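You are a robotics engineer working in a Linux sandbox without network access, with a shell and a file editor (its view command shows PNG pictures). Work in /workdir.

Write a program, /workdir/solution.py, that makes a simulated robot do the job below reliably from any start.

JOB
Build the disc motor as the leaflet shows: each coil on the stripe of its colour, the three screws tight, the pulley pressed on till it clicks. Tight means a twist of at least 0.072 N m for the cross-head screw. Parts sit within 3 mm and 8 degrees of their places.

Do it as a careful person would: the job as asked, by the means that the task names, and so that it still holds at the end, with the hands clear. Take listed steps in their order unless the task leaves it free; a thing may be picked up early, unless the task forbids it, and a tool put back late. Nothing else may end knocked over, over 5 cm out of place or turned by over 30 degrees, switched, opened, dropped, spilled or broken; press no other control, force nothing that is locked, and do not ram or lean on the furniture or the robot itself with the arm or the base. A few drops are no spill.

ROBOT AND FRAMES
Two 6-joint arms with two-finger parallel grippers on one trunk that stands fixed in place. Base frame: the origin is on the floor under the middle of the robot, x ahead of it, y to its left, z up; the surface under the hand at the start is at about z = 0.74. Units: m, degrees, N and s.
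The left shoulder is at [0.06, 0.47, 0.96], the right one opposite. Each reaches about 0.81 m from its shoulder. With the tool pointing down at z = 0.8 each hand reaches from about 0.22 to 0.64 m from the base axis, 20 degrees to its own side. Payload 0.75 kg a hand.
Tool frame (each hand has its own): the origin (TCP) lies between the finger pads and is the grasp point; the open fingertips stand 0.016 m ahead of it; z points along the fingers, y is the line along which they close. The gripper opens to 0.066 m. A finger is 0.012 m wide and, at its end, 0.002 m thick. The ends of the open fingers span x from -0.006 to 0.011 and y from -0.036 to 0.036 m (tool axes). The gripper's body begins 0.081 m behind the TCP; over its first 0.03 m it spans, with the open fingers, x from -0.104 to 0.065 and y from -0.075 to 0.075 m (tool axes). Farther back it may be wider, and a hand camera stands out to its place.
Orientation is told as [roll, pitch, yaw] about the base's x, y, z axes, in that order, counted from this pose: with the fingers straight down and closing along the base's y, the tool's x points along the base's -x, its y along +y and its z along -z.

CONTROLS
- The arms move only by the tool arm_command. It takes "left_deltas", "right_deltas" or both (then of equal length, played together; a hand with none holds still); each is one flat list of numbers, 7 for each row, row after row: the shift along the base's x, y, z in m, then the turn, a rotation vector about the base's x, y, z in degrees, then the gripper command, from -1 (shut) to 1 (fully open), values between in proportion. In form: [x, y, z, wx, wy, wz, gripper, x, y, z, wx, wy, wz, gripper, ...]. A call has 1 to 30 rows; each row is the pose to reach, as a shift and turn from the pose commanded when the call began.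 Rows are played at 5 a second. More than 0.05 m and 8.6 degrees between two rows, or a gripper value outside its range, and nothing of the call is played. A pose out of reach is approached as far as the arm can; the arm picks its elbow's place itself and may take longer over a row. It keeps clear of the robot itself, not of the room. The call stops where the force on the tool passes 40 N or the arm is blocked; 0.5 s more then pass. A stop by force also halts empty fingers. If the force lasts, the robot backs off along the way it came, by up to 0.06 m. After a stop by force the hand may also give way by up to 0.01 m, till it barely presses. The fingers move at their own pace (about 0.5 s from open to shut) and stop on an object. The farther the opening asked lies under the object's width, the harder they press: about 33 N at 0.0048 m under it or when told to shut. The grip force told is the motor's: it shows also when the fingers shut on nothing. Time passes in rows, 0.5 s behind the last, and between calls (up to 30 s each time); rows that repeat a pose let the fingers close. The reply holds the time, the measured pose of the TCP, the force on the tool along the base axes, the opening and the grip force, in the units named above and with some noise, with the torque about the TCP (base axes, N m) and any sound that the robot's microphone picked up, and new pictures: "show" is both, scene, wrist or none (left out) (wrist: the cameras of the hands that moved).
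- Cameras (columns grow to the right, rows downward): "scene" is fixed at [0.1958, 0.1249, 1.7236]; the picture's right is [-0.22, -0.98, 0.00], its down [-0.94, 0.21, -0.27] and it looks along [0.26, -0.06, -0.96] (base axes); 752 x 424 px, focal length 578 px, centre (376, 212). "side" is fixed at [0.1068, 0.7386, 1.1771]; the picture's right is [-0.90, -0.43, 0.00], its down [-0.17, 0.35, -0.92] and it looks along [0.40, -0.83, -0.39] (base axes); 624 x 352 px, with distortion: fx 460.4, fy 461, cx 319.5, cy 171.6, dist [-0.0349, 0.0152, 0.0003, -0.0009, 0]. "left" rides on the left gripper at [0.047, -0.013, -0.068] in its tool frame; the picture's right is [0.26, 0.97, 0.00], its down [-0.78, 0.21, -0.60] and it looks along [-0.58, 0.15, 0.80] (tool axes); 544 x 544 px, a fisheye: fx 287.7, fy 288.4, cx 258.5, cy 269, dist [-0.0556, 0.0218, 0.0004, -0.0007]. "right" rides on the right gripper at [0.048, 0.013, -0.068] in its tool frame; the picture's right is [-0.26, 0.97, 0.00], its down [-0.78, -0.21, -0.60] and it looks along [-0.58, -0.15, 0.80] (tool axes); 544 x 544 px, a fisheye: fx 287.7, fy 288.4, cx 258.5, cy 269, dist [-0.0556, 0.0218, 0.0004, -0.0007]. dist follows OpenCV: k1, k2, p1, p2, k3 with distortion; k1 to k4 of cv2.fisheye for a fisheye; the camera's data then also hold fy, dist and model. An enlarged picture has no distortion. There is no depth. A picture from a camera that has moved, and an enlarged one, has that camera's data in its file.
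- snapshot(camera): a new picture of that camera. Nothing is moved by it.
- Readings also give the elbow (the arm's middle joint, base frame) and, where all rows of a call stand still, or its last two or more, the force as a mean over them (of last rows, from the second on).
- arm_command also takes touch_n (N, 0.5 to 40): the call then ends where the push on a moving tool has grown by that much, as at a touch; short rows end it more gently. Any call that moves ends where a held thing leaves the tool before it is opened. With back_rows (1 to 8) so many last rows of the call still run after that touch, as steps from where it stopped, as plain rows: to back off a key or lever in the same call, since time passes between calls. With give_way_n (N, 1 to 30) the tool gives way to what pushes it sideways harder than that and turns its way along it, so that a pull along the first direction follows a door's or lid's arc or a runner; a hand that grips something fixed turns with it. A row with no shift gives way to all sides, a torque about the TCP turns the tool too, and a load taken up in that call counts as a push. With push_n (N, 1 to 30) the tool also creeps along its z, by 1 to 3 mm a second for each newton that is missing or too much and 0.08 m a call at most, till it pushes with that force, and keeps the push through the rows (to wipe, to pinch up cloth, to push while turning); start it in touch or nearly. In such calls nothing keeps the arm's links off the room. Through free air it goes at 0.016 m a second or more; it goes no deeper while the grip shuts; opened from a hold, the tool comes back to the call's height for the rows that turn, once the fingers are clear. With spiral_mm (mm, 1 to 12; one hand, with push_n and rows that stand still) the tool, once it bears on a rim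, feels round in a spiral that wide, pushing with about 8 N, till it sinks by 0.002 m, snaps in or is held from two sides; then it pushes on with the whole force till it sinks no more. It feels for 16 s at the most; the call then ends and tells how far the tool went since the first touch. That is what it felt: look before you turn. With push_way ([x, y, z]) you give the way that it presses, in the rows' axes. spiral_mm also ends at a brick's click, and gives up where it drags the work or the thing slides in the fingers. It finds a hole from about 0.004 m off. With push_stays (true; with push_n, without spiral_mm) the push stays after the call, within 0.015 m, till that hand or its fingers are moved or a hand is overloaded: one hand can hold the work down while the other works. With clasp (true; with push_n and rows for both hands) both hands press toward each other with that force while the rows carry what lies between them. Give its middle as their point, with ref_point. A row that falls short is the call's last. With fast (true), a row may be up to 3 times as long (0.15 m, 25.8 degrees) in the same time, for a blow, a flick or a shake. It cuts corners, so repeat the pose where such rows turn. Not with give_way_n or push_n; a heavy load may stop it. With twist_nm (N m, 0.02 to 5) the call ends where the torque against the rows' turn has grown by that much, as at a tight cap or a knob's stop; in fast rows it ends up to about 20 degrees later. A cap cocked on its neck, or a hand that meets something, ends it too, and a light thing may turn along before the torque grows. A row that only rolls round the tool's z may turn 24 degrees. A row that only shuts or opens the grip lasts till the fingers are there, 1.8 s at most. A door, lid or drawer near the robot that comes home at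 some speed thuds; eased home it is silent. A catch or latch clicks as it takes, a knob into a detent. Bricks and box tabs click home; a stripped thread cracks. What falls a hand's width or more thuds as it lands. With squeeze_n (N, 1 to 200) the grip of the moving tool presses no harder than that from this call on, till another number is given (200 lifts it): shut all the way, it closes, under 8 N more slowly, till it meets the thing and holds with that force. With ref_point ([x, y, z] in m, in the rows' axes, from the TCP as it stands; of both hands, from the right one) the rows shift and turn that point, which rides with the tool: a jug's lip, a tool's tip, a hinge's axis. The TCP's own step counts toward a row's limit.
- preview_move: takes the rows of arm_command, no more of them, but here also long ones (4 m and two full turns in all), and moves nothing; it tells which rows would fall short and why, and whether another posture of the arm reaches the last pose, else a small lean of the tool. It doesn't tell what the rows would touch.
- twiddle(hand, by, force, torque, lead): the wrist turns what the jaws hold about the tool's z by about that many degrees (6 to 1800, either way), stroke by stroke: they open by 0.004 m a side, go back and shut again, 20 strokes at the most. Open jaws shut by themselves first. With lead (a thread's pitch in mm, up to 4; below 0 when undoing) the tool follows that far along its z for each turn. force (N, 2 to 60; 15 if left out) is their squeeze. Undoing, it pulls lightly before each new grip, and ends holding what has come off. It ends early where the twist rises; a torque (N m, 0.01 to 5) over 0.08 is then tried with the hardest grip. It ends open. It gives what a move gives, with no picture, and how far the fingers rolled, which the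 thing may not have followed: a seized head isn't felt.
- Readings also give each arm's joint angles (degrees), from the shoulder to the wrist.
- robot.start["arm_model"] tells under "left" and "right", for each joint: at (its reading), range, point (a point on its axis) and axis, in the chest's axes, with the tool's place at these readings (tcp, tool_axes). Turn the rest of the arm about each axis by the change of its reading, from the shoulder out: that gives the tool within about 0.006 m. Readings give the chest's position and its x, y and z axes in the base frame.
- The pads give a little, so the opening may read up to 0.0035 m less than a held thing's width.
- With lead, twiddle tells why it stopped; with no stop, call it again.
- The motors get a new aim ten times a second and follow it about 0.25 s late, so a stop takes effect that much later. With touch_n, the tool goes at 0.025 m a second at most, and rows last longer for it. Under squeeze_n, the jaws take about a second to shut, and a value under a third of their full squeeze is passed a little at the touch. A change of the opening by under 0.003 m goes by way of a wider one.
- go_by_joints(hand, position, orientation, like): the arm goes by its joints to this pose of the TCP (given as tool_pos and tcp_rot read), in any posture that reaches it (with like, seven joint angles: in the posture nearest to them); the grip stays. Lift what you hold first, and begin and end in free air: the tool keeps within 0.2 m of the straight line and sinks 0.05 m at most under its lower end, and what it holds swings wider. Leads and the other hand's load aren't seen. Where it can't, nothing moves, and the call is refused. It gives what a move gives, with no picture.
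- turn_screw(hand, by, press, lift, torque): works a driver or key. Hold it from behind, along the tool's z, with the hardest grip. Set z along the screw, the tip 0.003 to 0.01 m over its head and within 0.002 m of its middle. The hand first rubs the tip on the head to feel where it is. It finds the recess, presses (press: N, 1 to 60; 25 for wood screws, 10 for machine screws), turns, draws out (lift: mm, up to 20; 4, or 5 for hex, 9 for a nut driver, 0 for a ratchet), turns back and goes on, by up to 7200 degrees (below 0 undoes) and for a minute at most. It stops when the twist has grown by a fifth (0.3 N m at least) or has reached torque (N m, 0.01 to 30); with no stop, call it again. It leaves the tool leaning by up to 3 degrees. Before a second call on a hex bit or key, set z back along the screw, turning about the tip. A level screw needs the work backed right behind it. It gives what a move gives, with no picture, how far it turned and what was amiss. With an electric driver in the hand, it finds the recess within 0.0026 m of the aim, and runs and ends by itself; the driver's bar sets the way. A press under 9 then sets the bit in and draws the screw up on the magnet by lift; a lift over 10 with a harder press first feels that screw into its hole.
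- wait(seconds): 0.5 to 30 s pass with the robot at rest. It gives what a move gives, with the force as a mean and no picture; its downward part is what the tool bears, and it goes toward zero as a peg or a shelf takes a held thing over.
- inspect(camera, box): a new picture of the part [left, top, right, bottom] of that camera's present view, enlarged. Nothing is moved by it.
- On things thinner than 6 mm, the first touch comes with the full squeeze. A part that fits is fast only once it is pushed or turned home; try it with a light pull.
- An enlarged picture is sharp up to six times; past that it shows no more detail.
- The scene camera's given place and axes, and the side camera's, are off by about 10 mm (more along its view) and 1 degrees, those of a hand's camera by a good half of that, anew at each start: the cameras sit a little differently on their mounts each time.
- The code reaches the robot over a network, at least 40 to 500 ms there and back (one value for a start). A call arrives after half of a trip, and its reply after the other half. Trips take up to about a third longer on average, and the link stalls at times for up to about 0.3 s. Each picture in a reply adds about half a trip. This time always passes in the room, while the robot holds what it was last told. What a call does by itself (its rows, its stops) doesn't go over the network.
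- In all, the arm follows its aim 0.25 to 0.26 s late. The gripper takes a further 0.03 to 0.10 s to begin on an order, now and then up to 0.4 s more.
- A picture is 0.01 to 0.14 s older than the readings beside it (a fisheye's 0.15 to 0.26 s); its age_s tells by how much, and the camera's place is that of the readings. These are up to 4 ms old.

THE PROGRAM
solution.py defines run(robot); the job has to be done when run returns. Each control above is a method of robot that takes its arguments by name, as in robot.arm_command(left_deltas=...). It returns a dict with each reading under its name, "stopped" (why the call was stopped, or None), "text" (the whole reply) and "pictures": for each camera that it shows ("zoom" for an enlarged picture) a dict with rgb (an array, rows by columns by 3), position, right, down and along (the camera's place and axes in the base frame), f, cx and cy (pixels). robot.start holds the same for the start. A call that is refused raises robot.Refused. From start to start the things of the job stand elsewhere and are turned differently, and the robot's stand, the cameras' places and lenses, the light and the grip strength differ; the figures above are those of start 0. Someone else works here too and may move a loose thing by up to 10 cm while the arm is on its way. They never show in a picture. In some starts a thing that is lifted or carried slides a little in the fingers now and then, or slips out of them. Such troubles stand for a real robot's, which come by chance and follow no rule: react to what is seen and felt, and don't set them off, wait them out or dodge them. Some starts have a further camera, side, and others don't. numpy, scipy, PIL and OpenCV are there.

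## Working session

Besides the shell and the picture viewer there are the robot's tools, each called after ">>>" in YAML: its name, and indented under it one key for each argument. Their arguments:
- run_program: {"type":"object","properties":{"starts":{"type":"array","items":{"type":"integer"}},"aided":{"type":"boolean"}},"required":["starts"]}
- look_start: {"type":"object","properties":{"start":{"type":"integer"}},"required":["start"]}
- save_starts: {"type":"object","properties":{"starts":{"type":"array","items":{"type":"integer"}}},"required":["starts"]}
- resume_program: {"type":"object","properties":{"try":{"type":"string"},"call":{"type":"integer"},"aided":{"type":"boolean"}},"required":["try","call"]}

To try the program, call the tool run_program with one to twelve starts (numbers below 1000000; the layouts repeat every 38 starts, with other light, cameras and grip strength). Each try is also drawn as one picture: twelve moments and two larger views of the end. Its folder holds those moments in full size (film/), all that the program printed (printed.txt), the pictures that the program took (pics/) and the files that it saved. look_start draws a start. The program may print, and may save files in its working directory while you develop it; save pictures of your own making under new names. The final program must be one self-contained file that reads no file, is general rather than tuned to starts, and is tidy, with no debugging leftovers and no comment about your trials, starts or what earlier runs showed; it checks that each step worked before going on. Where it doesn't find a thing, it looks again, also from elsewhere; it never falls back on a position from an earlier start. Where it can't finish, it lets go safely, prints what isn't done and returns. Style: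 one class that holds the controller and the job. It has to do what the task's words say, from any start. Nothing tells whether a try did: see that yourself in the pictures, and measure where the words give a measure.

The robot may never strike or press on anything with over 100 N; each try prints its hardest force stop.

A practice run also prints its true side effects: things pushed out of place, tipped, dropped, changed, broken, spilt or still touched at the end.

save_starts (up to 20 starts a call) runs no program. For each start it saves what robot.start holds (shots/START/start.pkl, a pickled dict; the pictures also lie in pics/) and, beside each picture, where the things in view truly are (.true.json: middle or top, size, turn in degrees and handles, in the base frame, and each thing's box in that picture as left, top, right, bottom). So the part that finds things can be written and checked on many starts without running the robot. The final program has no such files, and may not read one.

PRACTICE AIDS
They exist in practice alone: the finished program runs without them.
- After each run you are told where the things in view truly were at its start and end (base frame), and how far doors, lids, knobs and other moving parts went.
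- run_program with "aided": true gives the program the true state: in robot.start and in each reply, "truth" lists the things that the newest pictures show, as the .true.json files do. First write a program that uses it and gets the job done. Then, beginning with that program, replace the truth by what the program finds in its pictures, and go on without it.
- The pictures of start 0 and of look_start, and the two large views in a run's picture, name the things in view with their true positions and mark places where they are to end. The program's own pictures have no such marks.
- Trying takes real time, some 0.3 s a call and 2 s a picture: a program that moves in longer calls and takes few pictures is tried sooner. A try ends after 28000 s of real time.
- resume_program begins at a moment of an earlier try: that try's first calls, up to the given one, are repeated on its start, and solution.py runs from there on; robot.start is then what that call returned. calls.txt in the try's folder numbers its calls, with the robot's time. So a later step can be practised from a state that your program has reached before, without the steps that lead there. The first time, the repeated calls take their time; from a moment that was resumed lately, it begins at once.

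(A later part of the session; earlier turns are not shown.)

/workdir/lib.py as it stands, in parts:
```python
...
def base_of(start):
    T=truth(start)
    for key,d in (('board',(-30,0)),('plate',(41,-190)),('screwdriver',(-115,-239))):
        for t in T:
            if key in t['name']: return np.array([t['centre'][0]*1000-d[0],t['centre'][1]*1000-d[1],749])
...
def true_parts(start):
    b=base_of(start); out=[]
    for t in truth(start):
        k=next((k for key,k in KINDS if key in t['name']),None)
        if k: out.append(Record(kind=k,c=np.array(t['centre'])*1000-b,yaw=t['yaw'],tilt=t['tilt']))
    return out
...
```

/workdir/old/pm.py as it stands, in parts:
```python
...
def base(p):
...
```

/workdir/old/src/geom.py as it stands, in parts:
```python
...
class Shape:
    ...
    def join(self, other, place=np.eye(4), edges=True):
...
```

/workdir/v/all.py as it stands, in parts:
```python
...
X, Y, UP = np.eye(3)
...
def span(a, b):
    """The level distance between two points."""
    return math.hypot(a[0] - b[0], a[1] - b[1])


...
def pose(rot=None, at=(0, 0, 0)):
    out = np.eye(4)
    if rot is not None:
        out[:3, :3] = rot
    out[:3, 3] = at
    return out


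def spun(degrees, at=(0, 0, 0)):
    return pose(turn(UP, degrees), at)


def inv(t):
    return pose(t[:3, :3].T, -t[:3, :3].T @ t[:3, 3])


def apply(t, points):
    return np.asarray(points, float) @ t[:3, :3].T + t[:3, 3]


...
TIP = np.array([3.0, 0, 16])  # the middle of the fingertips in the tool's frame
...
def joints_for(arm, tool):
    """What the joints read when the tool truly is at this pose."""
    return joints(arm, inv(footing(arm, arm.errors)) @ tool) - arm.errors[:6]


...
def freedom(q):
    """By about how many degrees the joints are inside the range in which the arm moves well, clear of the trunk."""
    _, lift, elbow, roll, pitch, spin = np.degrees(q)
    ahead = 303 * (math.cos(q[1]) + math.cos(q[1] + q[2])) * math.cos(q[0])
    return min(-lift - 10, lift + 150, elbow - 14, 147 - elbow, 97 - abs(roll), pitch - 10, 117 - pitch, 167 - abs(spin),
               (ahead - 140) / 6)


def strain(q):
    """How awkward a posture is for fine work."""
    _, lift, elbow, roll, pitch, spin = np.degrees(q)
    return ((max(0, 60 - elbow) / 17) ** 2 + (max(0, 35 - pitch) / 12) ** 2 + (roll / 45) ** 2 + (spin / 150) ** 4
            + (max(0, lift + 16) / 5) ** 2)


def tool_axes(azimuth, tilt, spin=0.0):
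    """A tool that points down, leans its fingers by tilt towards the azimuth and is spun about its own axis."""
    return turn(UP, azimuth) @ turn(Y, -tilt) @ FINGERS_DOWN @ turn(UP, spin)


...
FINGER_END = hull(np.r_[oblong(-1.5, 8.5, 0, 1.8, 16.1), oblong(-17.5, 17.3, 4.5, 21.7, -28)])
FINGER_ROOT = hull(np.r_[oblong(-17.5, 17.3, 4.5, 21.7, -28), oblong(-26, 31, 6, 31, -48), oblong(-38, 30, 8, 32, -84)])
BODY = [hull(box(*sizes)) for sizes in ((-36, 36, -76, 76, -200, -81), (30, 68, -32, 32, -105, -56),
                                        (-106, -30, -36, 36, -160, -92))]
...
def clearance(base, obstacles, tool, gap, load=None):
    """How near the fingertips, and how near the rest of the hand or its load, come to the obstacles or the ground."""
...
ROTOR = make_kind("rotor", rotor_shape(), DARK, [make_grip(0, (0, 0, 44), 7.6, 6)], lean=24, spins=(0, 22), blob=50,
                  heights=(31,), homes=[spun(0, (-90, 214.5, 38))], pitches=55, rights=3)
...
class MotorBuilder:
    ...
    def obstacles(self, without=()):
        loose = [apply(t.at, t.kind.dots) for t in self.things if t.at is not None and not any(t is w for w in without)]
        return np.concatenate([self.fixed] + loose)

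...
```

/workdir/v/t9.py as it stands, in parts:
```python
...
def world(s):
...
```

```bash
cd /workdir && cat src/r_finish* src/s_job* src/z_run*; cat lib.py v/t9.py
```

```text
    # ------------------------------------------------------------------------------------------------ fastening

    def fan(self, slot):
        """The best arm and range of tool poses for turning a screw by its head. An upright tool only rolls; one that has to
        lean swings round the screw's axis, with the low corner of its fingertips at the head."""
        top, obstacles, fans = apply(self.base, slot.seat[:3, 3] + UP * 5.9), self.obstacles([slot.thing]), []
        for arm, tilt in product(self.arms, (0, 4, 14, 20, 26, 32, 38, 44)):
            way, ways = heading(top - arm.shoulder), np.arange(-150, 151, 10)
            lowest = np.array([8.5 if tilt > 4 else 0, 0, TIP[2]])
            point = lowest + tool_axes(0, tilt).T @ (X * np.interp(tilt, (4, 14, 20), (0, 2.5, 1.3)) + UP * 1.5)

            def tool(turned, at, way=way, tilt=tilt, point=point):
                rot = tool_axes(way + turned, tilt) if tilt > 4 else tool_axes(way, tilt, -turned)
                return pose(rot, at + UP * (1.5 if tilt else 1.8) - rot @ point)

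            def cost(turned):
                low = tool(turned, top + UP * 2)
                q = joints_for(arm, low)
                usable = freedom(q) > 2 and strain(q) < 9 and clearance(self.base, obstacles, low, 20)[1] > 4
                return strain(np.r_[q[:5], 0]) if usable else math.inf
            costs = np.array([cost(turned) for turned in ways])
            fans += [Record(arm=arm, rolls=tilt <= 4, tool=tool, point=point, start=ways[j], sweep=ways[j] - ways[i], tilt=tilt,
                            cost=300 / (ways[j] - ways[i] - 20) + costs[i:j + 1].max() + tilt / 20 + 2 * (tilt > 4))
                     for i in range(len(ways)) for j in range(i + 4, len(ways))]
        best = min(fans, key=lambda fan: fan.cost)
        if best.cost == math.inf:
            raise RuntimeError("%s is out of reach" % slot.name)
        self.note('fan', best.arm.hand, best.tilt, best.start, best.sweep, best.cost)
        return best

    def stroke(self, fan, at, start, end, opening, **options):
        """Turns the hand about a screw's axis, from one of the fan's angles to another."""
        arm = fan.arm
        path = [joints_for(arm, fan.tool(turned, at)) for turned in np.linspace(start, end, 2 + int(abs(end - start) / 23.4))]
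        if fan.rolls:
            path = [np.r_[joints(arm, arm.read)[:5], q[5]] for q in path[1:]]
        else:
            path = self.eased(arm, [joints_for(arm, fan.tool(turned, at)) for turned in np.linspace(start, end, 25)], 38)
        return self.play(arm, path, opening, free=False, **options)

    def run_down(self, slot):
        """Turns a screw with the fingers, stroke by stroke, till they slip on it and its cross stays put. The last strokes
        are such that a cross that has followed them doesn't look as it did."""
        fan = self.fan(slot)
        arm, thing, gap = fan.arm, slot.thing, 19
        telling = max(sweep for sweep in range(40, min(fan.sweep, 140) + 1, 10) if abs(wrap(sweep, 90)) >= 30)
        self.take_turn(arm)
        self.travel(arm, fan.tool(fan.start, apply(self.base, slot.seat[:3, 3] + UP * 24)), gap)
        base, height, cross, tested, stays = self.sight_work(arm), 7.0, 0.0, False, 0
        for count in range(16 + 3200 // int(fan.sweep)):
            seen, found = self.sight_screw(arm, slot, base, height + 1)
            if found.score < 0.35:
                self.glide(arm, shifted(tool_of(arm), UP * 25), 18)
                if count == 0:
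                    slot.thing, thing.fitted = None, False
                    self.lose(thing, thing.at)
                raise RuntimeError("%s can't be made out" % slot.name)
            base = self.follow(base, seen)
            height, before, cross = misfit(SCREW, found.at, seen @ slot.seat)[0], cross, cross_angle(found.view, found.at)
            thing.at = shifted(self.base @ slot.seat, UP * max(height, 0))
            stays = stays + 1 if tested and height < 1.4 and abs(wrap(cross - before, 90)) < 9 else 0
            self.note('screw', count, height, cross, wrap(cross - before, 90), stays)
            if stays == 2:
                slot.cross = cross
                break
            at = apply(seen @ slot.seat, UP * (5.7 + max(height - 2, 0)))
            goal = fan.tool(fan.start, at)
            if np.linalg.norm(offset(goal, tool_of(arm)) * (1, 1, 1, 150, 150, 150)) > 6:
                self.glide(arm, goal)
            self.settle(arm, fan.point, apply(goal, fan.point), 1.3, (-1.0, 2.0 if height > 2 else 1.0), 2 + (height < 2))
            self.note(' at head', apply(tool_of(arm), fan.point) - apply(goal, fan.point))
            sweep = 40 if stays else telling if height < 0.8 or count * fan.sweep > 2600 else min(fan.sweep, 300)
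            reply = self.stroke(fan, at, fan.start, fan.start - sweep, 0, squeeze_n=200)
            tested = arm.gap > 6.5 and not reply["stopped"] and abs(wrap(sweep, 90)) >= 30
            self.note(' stroke', sweep, arm.gap, reply[arm.hand + '_finger_force'], float(np.dot(reply[arm.hand + '_wrist_torque'], tool_of(arm)[:3, 2])), apply(tool_of(arm), fan.point) - apply(goal, fan.point))
            self.stroke(fan, at + UP * 0.7, fan.start - sweep, fan.start, gap)
        self.glide(arm, shifted(tool_of(arm), UP * 25), 18)

    def bite(self, arm, hold, slot):
        """The best pose for the screwdriver, held so, in a screw's cross: one from which the arm can turn it on."""
        seats = [spun(slot.cross + way, apply(self.base, slot.seat[:3, 3] + UP * (7 - DRIVER.foot))) for way in range(0, 360, 90)]
        bites = [Record(slot=slot, seat=seat, tool=seat @ inv(hold),
                        cost=max(self.effort(arm, shifted(seat, UP * up) @ spun(turned) @ inv(hold))
                                 for up, turned in ((18, 0), (0, -20), (0, -40)))) for seat in seats]
        return min(bites, key=lambda bite: bite.cost)

    def bitings(self, slots):
        """Gives what it costs an arm to tighten these screws with the screwdriver, held so that the camera sees its tip."""
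        def endings(arm, hold):
            bites = sorted((self.bite(arm, hold, slot) for slot in slots), key=lambda bite: bite.cost)
            if hold[0, 2] > -0.3 or bites[0].cost == math.inf:
                return []
            return [Record(tool=bites[0].tool, cost=np.mean([min(bite.cost, 40) for bite in bites]))]
        return endings

    def twist(self, arm, seat, by):
        """Leans on the screwdriver in a cross and turns it. It wedges there, so it is turned back a little on its way out."""
        def path(*stages):
            return [joints_for(arm, shifted(seat, UP * up) @ spun(-turned) @ inv(arm.hold)) for up, turned in stages]
        reply = self.play(arm, path(*((-4, turned) for turned in np.linspace(0, by, 2 + int(by / 4)))), free=False)
        self.note(' twist', by, np.array(reply[arm.hand + '_wrist_force']), np.array(reply[arm.hand + '_wrist_torque']), apply(tool_of(arm) @ arm.hold, UP * DRIVER.foot) - apply(seat, UP * DRIVER.foot))
        by = -heading((inv(seat) @ tool_of(arm) @ arm.hold)[:3, 0])
        self.play(arm, path((-2, by - 4), (0, by - 8), (2, by - 8), (3, by - 3), (5, by - 11), (8, by - 7), (13, by - 7)), free=False)

    def drive(self, arm, slot):
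        """Turns a screw that is down on with the screwdriver. Each degree adds about 0.01 N m, so it is tight, with a good
        margin, once its cross is seen to have gone round by 15."""
        bite = self.bite(arm, arm.hold, slot)
        if bite.cost == math.inf:
            return
        self.travel(arm, shifted(bite.tool, UP * 18))
        base = self.sight_work(arm)
        for attempt in range(6):
            self.sight_hold(arm)
            seen, found = self.sight_screw(arm, slot, base, 0)
            if found.score < 0.35:
                raise RuntimeError("%s can't be made out" % slot.name)
            base, cross = self.follow(base, seen), cross_angle(found.view, found.at)
            slot.turned += wrap(slot.cross - cross - 20, 90) + 20 if slot.bitten else 0
            slot.cross, slot.fast = cross, slot.turned > 15
            self.note(' cross', cross, slot.turned, self.truths())
            if slot.fast or attempt == 5:
                return
            spin = heading(bite.seat[:3, 0])
            seat = spun(spin + wrap(cross - spin + 15, 90) - 15, apply(seen @ slot.seat, UP * (7 - DRIVER.foot)))
            self.enter(arm, shifted(seat, polar(0.6 * math.sqrt(max(attempt - 1, 0)), 137.5 * attempt)), 3)
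            slot.bitten = True
            self.twist(arm, seat, 37 - max(slot.turned, 0))
            self.glide(arm, shifted(bite.seat, UP * 18) @ inv(arm.hold), 25)

    def tighten(self, slots):
        """Fetches the screwdriver for these screws, and puts it back."""
        thing = next(thing for thing in self.things if thing.kind is DRIVER)
        if thing.at is None:
            return self.search(thing)
        plan = self.plan(thing, self.bitings(slots), 80)
        if plan.cost == math.inf:
            self.lose(thing, thing.at)
            raise RuntimeError("no grip is found for the screwdriver")
        self.note('PLAN driver', plan.arm.hand, plan.cost, plan.grip.width, np.degrees(joints_for(plan.arm, plan.take.tool)).round(), angle(plan.hold[:3, 2], -UP))
        if self.take(plan):
            self.sight_hold(plan.arm)
            for slot in slots:
                self.drive(plan.arm, slot)
            self.stow(plan.arm)

    def stow(self, arm):
        """Puts the screwdriver back into its holder, turned as it was."""
        thing = arm.held
        base = self.insert(arm, Record(slot=HOLDER, seat=self.base @ HOLDER.seat))
        if base is None:
            raise RuntimeError("the screwdriver won't go into its holder")
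        thing.at = self.base @ HOLDER.seat
        self.release(arm)

    def press(self, slot):
        """Presses the pulley home with the fingertips, harder and harder till it clicks."""
        thing, gap = slot.thing, 20
        obstacles, options = self.obstacles([thing]), []
        for arm, tilt, spin in product(self.arms, range(0, 45, 5), (0, 30, -30, 90, -90)):
            rot = tool_axes(heading(thing.at[:3, 3] - arm.shoulder), tilt, spin * (tilt == 0))
            point = TIP + X * 5.5 * (tilt > 0)
            tool = pose(rot, apply(thing.at, UP * PULLEY.top) - rot @ point)
            options.append(Record(arm=arm, tool=tool, point=point, cost=self.effort(arm, tool)))
        best = cheapest(options, lambda option: self.crowding(option.tool, gap, obstacles), 20)
        if best.cost == math.inf:
            raise RuntimeError("the pulley is out of reach")
        arm = best.arm
        self.take_turn(arm)
        self.travel(arm, best.tool @ pose(None, -UP * 30), 40)
        base, found = self.sight_slot(arm, slot, self.sight_work(arm), slot.entry)
        top = apply(found.at, UP * PULLEY.top)
        tool = pose(best.tool[:3, :3], top - best.tool[:3, :3] @ best.point)
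        self.glide(arm, shifted(tool, UP * 4), opening=gap)
        self.settle(arm, best.point, top, 1.0, (1, 6), 3)
        start, clicked = arm.aim, False
        for depth in range(10, 70, 6):
            reply = self.send(arm, [shifted(start, -UP * (depth - k)) for k in (3, 0)], [gap] * 2)
            clicked = "click" in reply["text"]
            self.note(' press', depth, apply(tool_of(arm), best.point) - top, np.array(reply[arm.hand + '_wrist_force']), clicked)
            if clicked or reply["stopped"]:
                break
        self.step(arm, np.zeros(3), free=False)
        self.glide(arm, tool @ pose(None, -UP * 30), 18)
        self.grip(arm, 40)
        base, found = self.sight_slot(arm, slot, base, slot.entry)
        thing.at = self.base @ inv(base) @ found.at
        slot.fast = misfit(PULLEY, found.at, base @ slot.seat)[0] < (2.5 if clicked else 0.8)

    # ------------------------------------------------------------------------------------------------ the job

    def open_points(self, slots):
        return [slot for slot in slots if slot.thing is None or slot.kind in (SCREW, PULLEY) and not slot.fast]

    def fasten(self, slots):
        if slots[0].kind is PULLEY:
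            return self.press(slots[0])
        high = [slot for slot in slots if slot.cross is None]
        return self.run_down(high[0]) if high else self.tighten(slots)

    def advance(self, slots):
        """Does the next thing that a step of the leaflet needs."""
        for arm in self.arms:
            if arm.held:
                self.put_aside(arm)
        empty = [slot for slot in slots if slot.thing is None]
        if not empty:
            return self.fasten(self.open_points(slots))
        things = [thing for thing in self.things if not thing.fitted and any(slot.kind is thing.kind for slot in empty)]
        plans = [self.best_plan(thing, [slot for slot in empty if slot.kind is thing.kind]) for thing in things if thing.at is not None]
        plan = min(plans + [Record(cost=math.inf)], key=lambda plan: plan.cost)
        missing = [thing for thing in things if thing.at is None]
        if missing and (plan.cost == math.inf or missing[0].last is not None):
            return self.search(missing[0])
        if plan.cost == math.inf:
            self.lose(things[0], things[0].at)
            raise RuntimeError("no grip is found for the %s" % things[0].kind.name)
        self.note('PLAN', plan.thing.kind.name, plan.arm.hand, plan.cost, (inv(self.base) @ plan.thing.at)[:3, 3].round(), 'tilt', int(angle(plan.thing.at[:3, 2], UP)), 'w', plan.grip.width, np.degrees(joints_for(plan.arm, plan.take.tool)).round(), np.degrees(joints_for(plan.arm, plan.end.tool)).round(), plan.end.slot.name if plan.end.slot else (inv(self.base) @ plan.end.seat)[:3, 3].round())
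        if self.take(plan):
            self.deliver(plan)

    def complete(self, slots):
        """Works at a step of the leaflet till it is done, taking setbacks as they come."""
        for _ in range(10 + 6 * len(slots)):
            if not self.open_points(slots):
                return
            try:
                self.advance(slots)
            except (RuntimeError, self.robot.Refused) as setback:
                print("Setback:", setback)
        if self.open_points(slots):
            raise RuntimeError("too many setbacks")

    def withdraw(self):
        for arm in self.arms:
            if arm.held:
                self.put_aside(arm)
            self.park(arm)

    def build(self):
        try:
            self.take_stock(self.survey())
            for slots in self.steps:
                self.complete(slots)
        except (RuntimeError, self.robot.Refused) as failure:
            print("Giving up:", failure)
        self.withdraw()
        left = [slot.name + (" (in, but not fast)" if slot.thing else "") for slots in self.steps for slot in self.open_points(slots)]
        print("Not done: " + ", ".join(left) if left else "The motor is built.")


def run(robot):
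    MotorBuilder(robot).build()
import os
os.environ.setdefault('OMP_NUM_THREADS','1'); os.environ.setdefault('OPENBLAS_NUM_THREADS','1')
import glob,json,pickle,sys,time
_s=''.join(open(_f).read() for _f in sorted(glob.glob('/workdir/src/[a-y]_*.py'))); open('/workdir/v/all.py','w').write(_s); exec(compile(_s,'/workdir/v/all.py','exec'))
np.set_printoptions(precision=2,suppress=True,linewidth=170)
def load(path,white=(100,105,108)):
    path=path[:-4] if path.endswith('.png') else path
    c=json.load(open(path+'.json')); c['rgb']=cv2.imread(path+'.png')[...,::-1]
    v=make_view(c,np.array(white,float)); v.raw=c['rgb']; return v
def draw(v,shape,at,img=None,sc=1,gamma=1):
    if img is None: img=cv2.resize(((getattr(v,'raw',v.rgb)[...,::-1]/255.)**gamma*255).astype('u1'),None,fx=sc,fy=sc,interpolation=cv2.INTER_CUBIC)
    t=trace(shape,at,v,3,1500)
    if t:
      for p,s in zip(t.pixels,pulls(t,at,1.)[0].max(1)):
        cv2.circle(img,tuple((((p+.5)*sc-.5)*16).astype(int)),10,(0,255,0) if s>0.3 else (255,0,255),-1,cv2.LINE_AA,4)
    return img
def crop(v,shape,at,size=300,half=None,gamma=.7,centre=None):
    p=project(v,apply(at,shape.ends[:,0])); c=(p.max(0)+p.min(0))/2 if centre is None else project(v,centre); h=half or max(20,(p.max(0)-p.min(0)).max()*.7)
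    sc=size/2/h; M=np.array([[sc,0,size/2-c[0]*sc],[0,sc,size/2-c[1]*sc]])
    img=cv2.warpAffine(((getattr(v,'raw',v.rgb)[...,::-1]/255.)**gamma*255).astype('u1'),M,(size,size),flags=cv2.INTER_CUBIC)
    t=trace(shape,at,v,3,500)
    if t:
      for q,s in zip(t.pixels,pulls(t,at,1.)[0].max(1)):
        cv2.circle(img,tuple(((M@np.r_[q,1])*16).astype(int)),9,(0,255,0) if s>0.3 else (255,0,255),-1,cv2.LINE_AA,4)
    return img
def tile(ims,cols,path='/workdir/v/a.png',labels=None):
    ims=[i.copy() for i in ims]
    for i,l in zip(ims,labels or []): cv2.putText(i,str(l),(3,14),0,.45,(0,255,255),1,cv2.LINE_AA)
    ims+=[np.zeros_like(ims[0])]*(-len(ims)%cols)
    cv2.imwrite(path,np.vstack([np.hstack(ims[i:i+cols]) for i in range(0,len(ims),cols)]))
DEG=np.array([1,1,1,57.296,57.296,57.296])
def bundle(build,p,fixed,groups,searches=(8,5,3,3),firm=firmness(20,10),wd=0.3):
    """groups: list of [views, pose]; fits the dimensions p"""
    names=[k for k in p if k not in fixed]; p=dict(p); n=len(names); poses=[g[1] for g in groups]
    for srch in searches:
        s=build(p); poses=[fit(s,a,g[0],firm,(srch,),600,g[1]).at for a,g in zip(poses,groups)]
        D=[(build({**p,k:p[k]+0.01}).ends-s.ends)/0.01 for k in names]
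        N=n+6*len(groups); x=np.zeros(N); T=[]
        for i,(g,a) in enumerate(zip(groups,poses)):
            for v in g[0]:
                t=trace(s,a,v,srch,600)
                if not t: continue
                S=slopes(t,a); J=np.zeros((len(S),N)); J[:,n+6*i:n+6*i+6]=S
                for j,d in enumerate(D): J[:,j]=(((d[t.edge,0]*(1-t.share[:,None])+d[t.edge,1]*t.share[:,None])@a[:3,:3].T)*S[:,:3]).sum(1)
                T.append((t,J))
        for sp in np.geomspace(srch/2,0.8,8):
            H=np.zeros((N,N)); H[:n,:n]=np.eye(n)*wd; H[n:,n:]=np.kron(np.eye(len(groups)),firm); g=-H@x
            for t,J in T:
                m=t.found-(J@x)[:,None]; pu=t.strength*np.exp(-.5*(m/sp)**2); to=pu.sum(1); W=J.T/(to+.15)/sp**2
                H+=W*to@J; g+=W@(pu*m).sum(1)
            x+=np.linalg.solve(H,g)
        for j,k in enumerate(names): p[k]+=x[j]
        poses=[nudge(a,x[n+6*i:n+6*i+6]) for i,a in enumerate(poses)]
    sd=np.sqrt(np.diag(np.linalg.inv(H)))
    print(' '.join(f'{k}={p[k]:.2f}({sd[j]:.2f})' for j,k in enumerate(names)))
    return p,poses

ALLKINDS={k.name:k for k in KIT}
class Unpick(pickle.Unpickler):
    def persistent_load(self,p): return ALLKINDS[p[1]] if p[0]=='kind' else cv2.imdecode(np.frombuffer(p[1],'u1'),1).astype(np.float32)
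def state(run,n):
    run=sorted(glob.glob('/workdir/runs/'+run+'*'),key=len)[0]; d=MotorBuilder.__new__(MotorBuilder); vars(d).update(Unpick(open(run+'/state_%d.pkl'%n,'rb')).load()); d.note=lambda *a:print(*[round(float(x),2) if isinstance(x,(float,np.floating)) else x for x in a]); return d
def getrun(run,only=None):
    run=sorted(glob.glob('/workdir/runs/'+run+'*'),key=len)[0]; L=Record(**Unpick(open(run+'/log.pkl','rb')).load()); L.dir=run
    files=[f for f in sorted(glob.glob(run+'/pics/*.png'),key=lambda f:int(f.split('/')[-1].split('_')[0])) if '/000_' not in f]
    L.views=[]
    for s,f in zip(L.shots,files[len(files)-len(L.shots):]):
        if only and s['n'] not in only: continue
        v=Record(**s); v.raw=cv2.imread(f)[...,::-1]; v.rgb=cv2.GaussianBlur(v.raw.astype(np.float32),(0,0),.8); v.file=f
        v.arm=[a for a in L.arms if a.hand==s['hand']][0]; L.views.append(v)
    return L
def truth(start):
    T=[]
    for f in sorted(glob.glob(f'/workdir/shots/{start}/pics/*.true.json')):
        J=json.load(open(f))
        for t in (J if isinstance(J,list) else J.get('things',[])):
            if not any(t['name']==u['name'] and t['centre']==u['centre'] for u in T): T.append(t)
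    return T
def base_of(start):
    T=truth(start)
    for key,d in (('board',(-30,0)),('plate',(41,-190)),('screwdriver',(-115,-239))):
        for t in T:
            if key in t['name']: return np.array([t['centre'][0]*1000-d[0],t['centre'][1]*1000-d[1],749])
def plot(series,size=(330,260),title=''):
    im=np.full((size[1],size[0],3),255,'u1'); A=np.concatenate([np.c_[x,y] for x,y in series]); lo,hi=A.min(0),A.max(0); hi=np.maximum(hi,lo+1e-6)
    f=lambda p:((p-lo)/(hi-lo)*(size[0]-50,-(size[1]-45))+(40,size[1]-20))
    for (x,y),c in zip(series,[(200,0,0),(0,0,200),(0,140,0),(0,140,200),(140,0,140),(0,0,0)]*9):
        P=f(np.c_[x,y]).astype(np.int32); cv2.polylines(im,[P],False,c,1,cv2.LINE_AA); [cv2.circle(im,tuple(map(int,p)),2,c,-1) for p in P]
    for t,p in (('%.2f'%lo[0],(35,size[1]-4)),('%.2f'%hi[0],(size[0]-45,size[1]-4)),('%.2f'%lo[1],(0,size[1]-20)),('%.2f'%hi[1],(0,30)),(title,(60,14))): cv2.putText(im,t,p,0,.4,(0,0,0),1,cv2.LINE_AA)
    return im
KINDS=(('red coil', COILS[RED]), ('yellow coil', COILS[YELLOW]), ('blue coil', COILS[BLUE]), ('bearing', BEARING), ('sleeve', SLEEVE),('pulley', PULLEY), ('head screw', SCREW), ('rotor', ROTOR), ('plate', PLATE))
def true_parts(start):
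    b=base_of(start); out=[]
    for t in truth(start):
        k=next((k for key,k in KINDS if key in t['name']),None)
        if k: out.append(Record(kind=k,c=np.array(t['centre'])*1000-b,yaw=t['yaw'],tilt=t['tilt']))
    return out
SET=(1,5,8,9,13,14,16,19,21,22)
exec(open('/workdir/lib.py').read())
import copy
MotorBuilder.note=lambda *a:None
L0=getrun('028_start1'); LEAF={}
def world(s):
    d=MotorBuilder.__new__(MotorBuilder); d.arms=copy.deepcopy(L0.arms)
    for a in d.arms: a.errors=a.errors*0
    d.base=spun(0,base_of(s)); d.things=[]; lf=spun(0,(170,0,-9))
    if s in SET:
        L=getrun('028_start%d'%s); F=pickle.load(open(L.dir+'/found.pkl','rb')); lf=inv(L.base)@F['leaflet']
    for t in true_parts(s):
        k=t.kind; c=t.c.copy()
        out=np.array([(c[0]>100)*1.-(c[0]<-165),(c[1]>280 and -165<c[0]<110)*1.,0]); out=out if out.any() else Y
        rot=turn(np.cross(UP,out),t.tilt)@turn(UP,t.yaw if t.tilt<80 else 90*round(t.yaw/90))
        at=spun(0,(25,-190,14)) if k is PLATE else pose(rot,c-rot@(0,0,11)*(k is ROTOR))
        if s in SET:
            f=min([inv(L.base)@a for n,a in F['things'] if n==k.name],key=lambda a:span(a[:3,3],at[:3,3]))
            if abs(angle(f[:3,2],UP)-t.tilt)<10: at=f
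        d.things.append(Record(kind=k,at=d.base@at,done=False,relays=0))
    d.fixed=np.r_[apply(d.base,dots(joined(base_shape(),fixtures_shape()),3)),apply(d.base@lf,dots(leaflet_shape(),7))]
    return d
def show(t,p,t0):
    r=inv(d.base)@t.at
    if p.cost==math.inf: return '%s %s t%d NO PLAN'%(t.kind.name,r[:3,3].round(),angle(r[:3,2],UP))
    h=inv(p.take.tool)@t.at
    return '%s %s t%d: %s cost %.1f (take %.1f tilt %d elb %d; end %.1f tilt %d elb %d) pitch %d w%.0f -> %s t%d %.1fs'%(t.kind.name,r[:3,3].round(),angle(r[:3,2],UP),p.arm.hand[0],p.cost,p.take.cost,angle(p.take.tool[:3,2],-UP),np.degrees(joints_for(p.arm,p.take.tool)[2]),p.end.cost,angle(p.end.tool[:3,2],-UP),np.degrees(joints_for(p.arm,p.end.tool)[2]),angle(h[:3,2],-UP),p.grip.width,p.end.slot.name[4:] if p.end.slot else (inv(d.base)@p.end.seat)[:3,3].round(),angle(p.end.seat[:3,2],UP),time.time()-t0)
for s in [int(a) for a in sys.argv[2:]]:
    d=world(s); print('=====',s,d.base[:2,3]); relays=0
    for step in leaflet_steps((BLUE,RED,YELLOW)*2):
        for t in [t for t in d.things if not t.done and any(t.kind is sl.kind for sl in step)]:
            for k in range(5):
                slots=[sl for sl in step if sl.kind is t.kind and not sl.thing]
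                if not slots: break
                t0=time.time(); p=d.best_plan(t,slots)
                if p.cost>float(sys.argv[1]) or not p.end.slot: print(show(t,p,t0))
                if p.cost==math.inf: break
                if p.end.slot: p.end.slot.thing=t; t.done=True; t.at=p.end.seat; break
                t.at=settled(d.base,t.kind,p.end.seat); t.relays+=1
```

```bash
cd /workdir && cat > v/t10.py <<'E'
import sys
sys.argv=['x','99']
exec(open('/workdir/v/t9.py').read())
for s,name in ((5,'yellow coil'),(20,'sleeve')):
    d=world(s); t=[t for t in d.things if t.kind.name==name and (inv(d.base)@t.at)[0,3]>110][0]
    print(s,d.base[:3,3],(inv(d.base)@t.at)[:3,3],t.at[:3,2])
    for u in d.things:
        if span(u.at[:3,3],t.at[:3,3])<120: print('   near',u.kind.name,(inv(d.base)@u.at)[:3,3])
    if s==20:
        d.things.append(Record(kind=ROTOR,at=d.base@spun(0,UP*38.3)))
    ob=d.obstacles([t]); out=[]
    for arm in d.arms:
      for az,tilt,spin in product(range(-90,120,10),range(10,75,5),range(-180,180,15)):
        rot=tool_axes(az,tilt,spin); tool=pose(rot,t.at[:3,3]+UP*3-rot@(TIP-UP*3))
        q=joints_for(arm,tool)
        if freedom(q)>0 and abs(rot[2,1])<0.35:
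            c=clearance(d.base,ob,tool,2*t.kind.blob+10)
            out.append((min(c[1],c[0]+8),c,arm.hand,az,tilt,spin,strain(q),np.degrees(q).round(),rot[2,1]))
    out.sort(key=lambda o:-o[0])
    for o in out[:14]: print(np.round(o[1],1),*o[2:6],round(o[6],1),o[7],round(o[8],2))
E
python3 v/t10.py
```

```text
5 [ 530. -120.  749.] [121.05 -15.22   7.32] [ 0.5  -0.12  0.86]
   near yellow coil [121.05 -15.22   7.32]
   near yellow coil [120.15  42.16   5.11]
[ 7.5 15.4] right 70 40 30 4.9 [ 21. -11.  30.  39.  50. -39.] 0.32
[ 8.  13.3] right 70 35 -165 6.4 [ 22. -10.  26.  32.  54. 132.] -0.15
[ 7.5 13.2] right 70 40 15 4.7 [ 21. -11.  30.  39.  50. -54.] 0.17
[ 8.9 13.1] right 70 35 -150 6.6 [ 22. -10.  26.  32.  54. 147.] -0.29
[ 9.2 11.6] right 20 25 -135 4.8 [  31.  -12.   27.   -6.   51. -121.] -0.3
[ 4.2 11.6] right 70 45 0 3.7 [ 20. -13.  36.  49.  46. -79.] 0.0
[ 8.1 11.2] right 70 40 -150 4.6 [ 21. -12.  33.  41.  49. 139.] -0.32
[10.7 10.6] right 10 25 -150 6.4 [  33.  -11.   23.  -11.   55. -123.] -0.21
[ 4.4 10.5] right 70 40 0 4.6 [ 21. -12.  30.  40.  50. -70.] 0.0
[ 8.1 10.2] right 70 40 -165 4.4 [ 21. -12.  33.  40.  49. 124.] -0.17
[ 5.  10.1] right 70 40 -180 4.3 [ 21. -12.  32.  40.  49. 109.] -0.0
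[ 1.9 13.2] right 70 40 165 4.3 [ 21. -12.  32.  40.  49.  94.] 0.17
[ 1.2 10.9] right 70 40 -15 4.5 [ 21. -12.  31.  40.  50. -85.] -0.17
[8.1 8.9] right 60 40 -165 2.4 [ 22. -17.  42.  40.  38. 131.] -0.17
20 [480. -70. 749.] [120.  25.   1.] [0.62 0.   0.79]
   near blue coil [107.  82.   9.]
   near sleeve [120.  25.   1.]
   near screw [106.  -6.  10.]
[-1.9 -1.8] right 30 30 -180 4.1 [  40.  -14.   34.   -7.   41. -166.] -0.0
[-1.4 -5. ] right 40 30 0 3.2 [ 38. -13.  31.   2.  42.  -3.] 0.0
[-4.  -6.4] right 20 30 30 4.7 [ 41. -11.  27. -14.  47.  59.] 0.25
[-3.4 -6.5] right 30 30 -15 3.5 [ 40. -13.  30.  -7.  43.  -1.] -0.13
[-5.  -6.5] right 20 30 -30 5.1 [ 41. -11.  26. -14.  47.  -1.] -0.25
[-4.5 -6.6] right 20 30 15 4.9 [ 41. -11.  27. -14.  47.  44.] 0.13
[-5.4 -6.6] right 30 30 30 3.4 [ 40. -13.  31.  -7.  43.  43.] 0.25
[ 0.5 -6.7] right 50 30 15 3.9 [ 36. -12.  29.  10.  44.  -4.] 0.13
[-2.9 -6.8] right 20 30 165 5.1 [  41.  -13.   30.  -15.   45. -166.] 0.13
[-5.  -6.9] right 30 30 -30 3.5 [ 40. -13.  30.  -7.  43. -16.] -0.25
[-1.4 -7.1] right 30 30 0 3.5 [ 40. -13.  30.  -7.  43.  14.] 0.0
[-3.4 -7.2] right 20 30 -15 5.1 [ 41. -11.  26. -14.  47.  14.] -0.13
[-4.  -7.4] right 30 30 15 3.4 [ 40. -13.  30.  -7.  43.  28.] 0.13
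[-1.3 -7.4] right 20 30 0 5.0 [ 41. -11.  26. -14.  47.  29.] 0.0
```

```bash
cd /workdir && cat > v/t10.py <<'E'
import sys
sys.argv=['x','99']
exec(open('/workdir/v/t9.py').read())
def who(d,ob,tool,gap):
    near=apply(inv(tool),ob); f=np.c_[near[:,0],abs(near[:,1])-gap/2,near[:,2]]; out=[]
    for n,s,p in (('end',FINGER_END,f),('root',FINGER_ROOT,f),('body',BODY[0],near),('cam',BODY[1],near),('back',BODY[2],near)):
        D=(p@s.planes[:,:3].T+s.planes[:,3]).max(1); k=D.argmin()
        if D[k]<6: out.append('%s %.1f %s'%(n,D[k],apply(inv(d.base),ob[k]).round()))
    return out
for s,name in ((5,'yellow coil'),(20,'sleeve')):
    d=world(s); t=[t for t in d.things if t.kind.name==name and (inv(d.base)@t.at)[0,3]>110 and (inv(d.base)@t.at)[1,3]>0][0]
    print(s,d.base[:3,3],(inv(d.base)@t.at)[:3,3],t.at[:3,2])
    d.things=[u for u in d.things if u is t or span(u.at[:3,3],t.at[:3,3])>120 or s==5]
    if s==20:
        d.things.append(Record(kind=ROTOR,at=d.base@spun(0,UP*38.3)))
    ob=d.obstacles([t]); out=[]
    for arm in d.arms:
      for az,tilt,spin in product(range(-90,120,10),range(10,75,5),range(-180,180,15)):
        rot=tool_axes(az,tilt,spin); tool=pose(rot,t.at[:3,3]+UP*3-rot@(TIP-UP*3))
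        q=joints_for(arm,tool)
        if freedom(q)>0 and abs(rot[2,1])<0.5:
            c=clearance(d.base,ob,tool,2*t.kind.blob+10)
            out.append((min(c[1],c[0]+8),c,arm.hand,az,tilt,spin,strain(q),np.degrees(q).round(),rot[2,1],tool))
    out.sort(key=lambda o:-o[0])
    for o in out[:14]: print(np.round(o[1],1),*o[2:6],round(o[6],1),o[7],round(o[8],2),who(d,ob,o[9],2*t.kind.blob+10))
E
python3 v/t10.py; ls shots/20/pics shots/5/pics
```

```text
5 [ 530. -120.  749.] [120.15  42.16   5.11] [0.41 0.03 0.91]
[-2.3  4.8] right 30 35 150 5.0 [ 34. -12.  30.  -4.  37. 157.] 0.29 ['end 5.1 [64. 38. 11.]', 'root 4.8 [34. 22. 30.]', 'back 5.2 [  2. -40.  30.]']
[0.1 4.6] right 40 35 165 5.1 [ 32. -12.  29.   7.  38. 153.] 0.15 ['root 4.6 [60.  6. 42.]', 'back 4.7 [  2. -40.  30.]']
[-4.3  2.5] right 20 35 135 6.4 [ 36. -10.  27. -14.  40. 159.] 0.41 ['end 2.5 [64. 36. 12.]', 'root 2.5 [34. 22. 30.]']
[2.4 0.4] right 50 40 -180 3.7 [ 30. -13.  35.  25.  32. 143.] -0.0 ['end 2.4 [123.  -3.  18.]', 'root 1.6 [60.  6. 42.]', 'body 5.3 [62. -3. 63.]', 'back 0.4 [  4. -42.  28.]']
[5.8 0. ] right 40 35 -150 5.3 [  32.  -12.   30.    7.   38. -162.] -0.29 ['end 5.8 [117.  -7.  21.]', 'root 2.4 [67. -6. 42.]', 'back 0.0 [-29. -52.  62.]']
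[ 9.1 -0.4] right 30 35 -165 5.0 [  34.  -12.   30.   -4.   37. -158.] -0.15 ['root 0.4 [69. -5. 42.]', 'back -0.4 [-29. -52.  62.]']
[-5.6 -0.5] right 20 35 120 6.0 [ 36. -10.  27. -14.  41. 144.] 0.5 ['end 1.4 [69. 29. 12.]', 'root -0.5 [60.  6. 42.]']
[-0.3 -0.7] right 40 40 165 3.1 [ 32. -15.  38.  11.  27. 149.] 0.17 ['root 2.7 [34. 22. 30.]', 'body 4.3 [62. -3. 63.]', 'back -0.7 [  4. -42.  28.]']
[-3.1 -1.4] right 30 40 150 3.4 [ 34. -15.  39.  -6.  26. 159.] 0.32 ['end 2.0 [64. 36. 12.]', 'root -1.4 [34. 22. 30.]', 'body 4.6 [60. -3. 62.]', 'back -0.2 [  4. -42.  28.]']
[-5.3 -1.7] right 30 40 135 3.0 [ 34. -15.  39.  -6.  27. 144.] 0.45 ['end -1.5 [69. 29. 12.]', 'root -1.7 [60.  6. 32.]', 'body 4.6 [60. -3. 62.]']
[-4.3 -1.9] right 30 35 135 4.7 [ 34. -12.  30.  -4.  37. 142.] 0.41 ['end 1.8 [69. 29. 12.]', 'root -1.9 [60.  6. 42.]']
[-3.1 -2. ] right 10 40 150 5.9 [  39.  -11.   30.  -30.   38. -163.] 0.32 ['root -2.0 [68. -6. 60.]', 'body 4.5 [-26.  60.  60.]', 'back -0.1 [-32. -16.  30.]']
[11.6 -2.7] right 20 35 -180 6.2 [  36.  -10.   27.  -15.   40. -155.] -0.0 ['root -2.7 [67. -6. 52.]', 'back 1.1 [-29. -52.  62.]']
[-3.1 -3.1] right 40 40 150 2.8 [ 32. -15.  38.  11.  27. 134.] 0.32 ['end 0.5 [69. 29. 12.]', 'root -3.1 [58.  3. 37.]', 'body 4.3 [62. -3. 63.]', 'back 4.3 [ 15. -73.  12.]']
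20 [480. -70. 749.] [120.  25.   1.] [0.62 0.   0.79]
[-0.9 -1.8] right 30 30 -180 4.1 [  40.  -14.   34.   -7.   41. -166.] -0.0 ['back -1.8 [ 2. -4. 73.]']
[-5.1 -2.7] right 70 35 -60 5.1 [  32.  -11.   29.   29.   47. -113.] -0.5 ['end 1.8 [71.  0. 26.]', 'root -2.7 [68. -6. 46.]']
[-1.4 -5. ] right 40 30 0 3.2 [ 38. -13.  31.   2.  42.  -3.] 0.0 ['root -3.1 [60.  6. 58.]', 'cam -5.0 [ 36. -13.  38.]']
[ 2.8 -5.1] right 30 30 45 3.3 [ 39. -13.  31.  -7.  43.  58.] 0.35 ['root -3.9 [67. -6. 42.]', 'cam -5.1 [32.  0. 38.]']
[ 0.9 -5.2] right 70 40 45 3.5 [ 31. -13.  34.  37.  42. -16.] 0.45 ['root -5.2 [71.  2. 60.]', 'cam -3.9 [64. -7. 58.]']
[-4.8 -5.6] right 70 35 120 5.4 [ 32. -10.  27.  29.  48.  67.] 0.5 ['end 5.2 [70. -4. 23.]', 'root -1.6 [68. -6. 46.]', 'cam -5.6 [62. -3. 63.]']
[-6.2 -5.7] right 20 30 -45 5.0 [ 42. -11.  26. -14.  47. -16.] -0.35 ['end 4.1 [71. 22. 12.]', 'root -5.7 [62.  7. 42.]', 'body -5.2 [ 1.  4. 90.]', 'cam -4.2 [ 45. -23.  38.]']
[ 4.  -6.4] right 20 30 30 4.7 [ 41. -11.  27. -14.  47.  59.] 0.25 ['root -5.4 [65. -7. 47.]', 'cam -6.4 [32.  0. 38.]']
[-8.8 -6.4] right 70 45 -45 2.9 [  30.  -15.   41.   49.   37. -118.] -0.5 ['end 0.5 [71.  2. 24.]', 'root -6.4 [67. -6. 36.]', 'body 2.0 [ 25. -43.  38.]']
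[-3.4 -6.5] right 30 30 -15 3.5 [ 40. -13.  30.  -7.  43.  -1.] -0.13 ['root -0.5 [62.  7. 44.]', 'cam -6.5 [ 36. -13.  38.]']
[-7.6 -6.5] right 70 40 135 3.2 [ 31. -13.  35.  38.  41.  72.] 0.45 ['end 1.9 [71.  0. 26.]', 'root -6.5 [67. -6. 42.]', 'cam -3.7 [68. -3. 62.]']
[-5.  -6.5] right 20 30 -30 5.1 [ 41. -11.  26. -14.  47.  -1.] -0.25 ['root -0.8 [45. 23. 38.]', 'cam -6.5 [ 36. -13.  38.]']
[ 5.6 -6.6] right 20 30 15 4.9 [ 41. -11.  27. -14.  47.  44.] 0.13 ['root 1.2 [65. -7. 46.]', 'cam -6.6 [35. -5. 39.]']
[ 4.  -6.6] right 30 30 30 3.4 [ 40. -13.  31.  -7.  43.  43.] 0.25 ['root 2.1 [68. -6. 39.]', 'cam -6.6 [57. -2. 53.]']
shots/20/pics:
000_left.json
000_left.png
000_left.true.json
000_right.json
000_right.png
000_right.true.json
000_scene.json
000_scene.png
000_scene.true.json
000_side.json
000_side.png
000_side.true.json

shots/5/pics:
000_left.json
000_left.png
000_left.true.json
000_right.json
000_right.png
000_right.true.json
000_scene.json
000_scene.png
000_scene.true.json
000_side.json
000_side.png
000_side.true.json
```

```bash
cd /workdir && cat ed.py && cp -r src old/src_ctx9 && python3 - <<'E'
exec(open('/workdir/ed.py').read())
E
grep -n "holding(\|slants\|crowding(" src/*
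```

```text
def sub(path,old,new):
    path='/workdir/'+path; s=open(path).read(); assert old in s,(path,old); open(path,'w').write(s.replace(old,new))
def between(path,a,b,new):
    path='/workdir/'+path; s=open(path).read(); i=s.index(a); j=s.index(b,i) if b else len(s); open(path,'w').write(s[:i]+new+s[j:])
src/e_set.py:18:def holding(grip, pitch, slant=0):
src/o_plan.py:10:    def crowding(self, tool, gap, obstacles):
src/o_plan.py:75:        return cheapest(ends, lambda end: self.crowding(end.tool, gap + 5, obstacles), 14)
src/o_plan.py:77:    def plan(self, thing, endings, pitches, slants=(0,), without=None):
src/o_plan.py:81:            tools = [thing.at @ spun(way) @ holding(grip, pitch, slant) for way in turns(kind) for slant in slants]
src/o_plan.py:82:            takes = [Record(cost=effort / 2 + (14 - play) / 8, tool=tool, opening=grip.width + play + slants[0] / 5)
src/o_plan.py:85:                hold = right_way_up(kind, inv(holding(grip, pitch)), -UP)
src/o_plan.py:92:            option.take = cheapest(option.takes, lambda take: self.crowding(take.tool, take.opening, obstacles), 14)
src/o_plan.py:99:    def relay(self, thing, slots, taker, slants):
src/o_plan.py:102:        plan = self.plan(thing, self.stagings(thing, slots, taker), 120 if kind.lies else kind.pitches, slants)
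src/o_plan.py:111:        for slants in ((0,), (14, -14), (26, -26)):
src/o_plan.py:112:            plan = self.plan(thing, self.seatings(slots), thing.kind.pitches, slants)
src/o_plan.py:114:                plan = min([plan] + [self.relay(thing, slots, arm, slants) for arm in self.arms], key=lambda plan: plan.cost)
src/r_finish.py:165:        best = cheapest(options, lambda option: self.crowding(option.tool, gap, obstacles), 20)
```

```bash
cd /workdir && cat > v/t11.py <<'E'
import sys
sys.argv=['x','99']
exec(open('/workdir/v/t9.py').read())
homes={}
for s in range(26):
    row=[]
    for t in true_parts(s):
        k=t.kind.name.split()[-1]; c=t.c
        H={'coil':[(x,y) for x in (10,65) for y in (136,187.5,239)],'bearing':[(-65,115),(-125,115)],'sleeve':[(-130,50)],'pulley':[(-130,-10)],'screw':[(-125,y) for y in (-83,-115,-147)],'rotor':[(-90,214.5)],'plate':[(41,-190),(25,-190)]}[k]
        if min(span(c,h) for h in H)>20: row.append('%s(%d,%d%s)'%(k[:3],c[0],c[1],' t%d'%t.tilt if t.tilt>3 else ''))
    print(s,base_of(s)[:2].round(),' '.join(row))
E
python3 v/t11.py
```

```text
0 [480. -70.] coi(70,383) coi(12,214) coi(-88,-152) coi(120,105 t27) coi(119,-37 t29) coi(-169,143) rot(-104,272) sle(26,299 t90) scr(-64,-255) scr(-160,-141) scr(-188,-174) pul(27,116)
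1 [ 480. -170.] coi(118,63 t31) coi(49,377) coi(120,182 t25) coi(33,273) coi(134,263 t90) coi(-122,171) rot(-59,270) sle(-52,-133) scr(-164,-138) scr(-83,150) pul(-188,139)
2 [ 480. -170.] coi(-161,31) coi(98,319) coi(-37,379) coi(18,299) coi(140,237) coi(109,79) rot(-138,228) sle(-199,-154) scr(14,97) scr(-161,-153) scr(-132,77) pul(-178,-85 t27)
3 [ 480. -120.] coi(117,316) coi(-38,191) coi(-69,-158) coi(-179,-2 t28) coi(104,-37) coi(62,295 t27) rot(-133,211) sle(-119,-26) scr(-74,-94) scr(-167,123) scr(-58,-240) pul(-179,-170 t25)
4 [480. -70.] coi(10,284) coi(-12,113) coi(106,120) coi(-128,8) coi(108,191) coi(85,316) rot(-137,223) sle(19,225) scr(-43,161) scr(-160,-91) scr(-139,-58) pul(-67,-146)
5 [ 530. -120.] coi(28,283) coi(122,-15 t32) coi(-90,-116) coi(118,288 t29) coi(119,42 t28) coi(-140,204) rot(-93,306) sle(6,166) scr(-68,-152) scr(-189,-176) scr(-62,-185) pul(-179,48 t25)
6 [ 480. -170.] coi(-165,-74) coi(120,284 t31) coi(-142,-27) coi(-56,338) coi(99,241) coi(118,134 t29) rot(-124,220) sle(-183,25) scr(41,187) scr(105,29) scr(-99,-107) pul(-50,-116)
7 [ 480. -170.] coi(76,318) coi(-11,314) coi(-18,174) coi(-180,68 t27) coi(-180,192 t27) coi(-78,163) rot(-127,282) sle(-54,-145) scr(97,78) scr(-114,177) scr(-169,-61) pul(-153,-2)
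8 [480. -70.] coi(135,-51 t90) coi(119,126 t28) coi(-50,-163) coi(118,324) coi(173,253) rot(-74,310) sle(100,266) scr(27,-96) scr(-131,30) scr(31,-280) pul(-179,129 t25)
9 [480.  30.] coi(79,121) coi(172,263) coi(-180,116 t27) coi(83,265) coi(-179,18 t29) rot(-102,237) sle(-155,-185) scr(-42,-241) scr(-169,-29) scr(-34,-280) pul(-55,-130)
10 [ 480. -170.] coi(-54,307) coi(83,158) coi(-160,-99) coi(125,61 t22) coi(-166,23) coi(-140,302) rot(30,333) sle(-71,184) scr(-104,-181) scr(-166,-11) scr(-162,-232) pul(-144,220)
11 [480. -70.] coi(10,218) coi(70,207) coi(-190,18) coi(103,317) coi(146,285) coi(119,-51 t28) rot(-36,319) sle(-180,-173 t90) scr(123,44) scr(-83,-137) scr(-188,-68) pul(-189,145)
12 [480. -70.] coi(-203,39) coi(-56,313) coi(119,76 t37) coi(113,347) coi(-139,310) coi(62,316) sle(-94,-137) scr(5,98) scr(-146,-52) scr(-135,29) pul(-55,-259)
13 [480. -70.] coi(72,216) coi(-35,304) coi(-145,-65) coi(-182,189 t25) coi(97,281) coi(-63,175) rot(-122,287 t20) sle(65,174) scr(-186,40) scr(-63,-179) scr(-161,-129) pul(-146,-181)
14 [480. -70.] coi(92,182) coi(108,7) coi(-53,-156) coi(-100,319) coi(242,241) coi(23,264) sle(-188,-84) scr(132,164) scr(-188,-179) scr(-189,70) pul(-180,7 t23)
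15 [480. -70.] coi(128,217) coi(1,155) coi(-152,-48) coi(78,315) coi(11,356) coi(106,75) rot(-129,296) sle(-42,-196) scr(-108,-170) scr(-150,-81) scr(-167,190) pul(-189,-212)
16 [ 430. -170.] coi(73,336) coi(-144,-22) coi(109,231) coi(0,339) coi(131,151 t90) rot(-115,258) sle(-26,-265) scr(105,-11) scr(-68,171) pul(-82,-184)
17 [480. -70.] coi(-107,315) coi(-179,121 t27) coi(200,239) coi(42,110) coi(109,337) rot(10,324) sle(11,-116) scr(-168,-104) scr(-141,76) scr(-42,-218) pul(-88,-137)
18 [480. -70.] coi(-179,81 t31) coi(-2,293 t32) coi(180,316) coi(-10,131) coi(77,311 t90) coi(120,20 t28) rot(-125,221) sle(65,218) scr(-187,122) scr(-187,-198) scr(-126,-33) pul(-188,-32)
19 [ 480. -120.] coi(-1,158) coi(88,211) coi(-178,-113 t32) coi(-133,195) coi(103,312 t90) rot(-56,277) sle(-183,77 t90) scr(-102,-151) scr(25,-276) scr(-47,-165) pul(-168,15)
20 [480. -70.] coi(87,324) coi(-188,119) coi(107,82) coi(-181,213 t25) coi(-72,310) coi(135,188 t90) sle(120,25 t38) scr(106,-6) scr(-188,-145) scr(-178,-87) pul(-133,29)
21 [ 480. -120.] coi(106,197) coi(-1,211) coi(22,104) coi(-168,170) coi(137,-80 t90) coi(45,346) rot(-136,284) sle(-202,114) scr(96,-94) scr(-74,-220) scr(-140,-168) pul(116,36 t32)
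22 [ 480. -220.] coi(-188,299) coi(73,318) coi(119,25 t46) coi(-157,-14) coi(124,289) coi(-71,310) sle(-40,-216) scr(-52,-264) scr(1,93) scr(-181,-104 t81) pul(-149,-172)
23 [ 480. -170.] coi(57,308 t90) coi(14,318) coi(53,163) coi(67,114) coi(96,159) coi(179,296) rot(-128,268) sle(-65,172) scr(10,97) scr(-48,-211) pul(-71,-150)
24 [ 480. -170.] coi(83,335) coi(119,280 t28) coi(16,103) coi(-100,312) coi(119,117 t28) coi(-1,294 t29) sle(99,-136) scr(-160,105) scr(-117,-49) scr(114,-21) pul(-63,-126)
25 [480. -70.] coi(95,199) coi(120,317) coi(-158,-102) coi(106,22) coi(-179,67 t28) coi(-7,260) rot(-125,284) sle(-186,174 t90) scr(-140,-169) scr(-156,-140) scr(-179,-35) pul(-168,-214)
```

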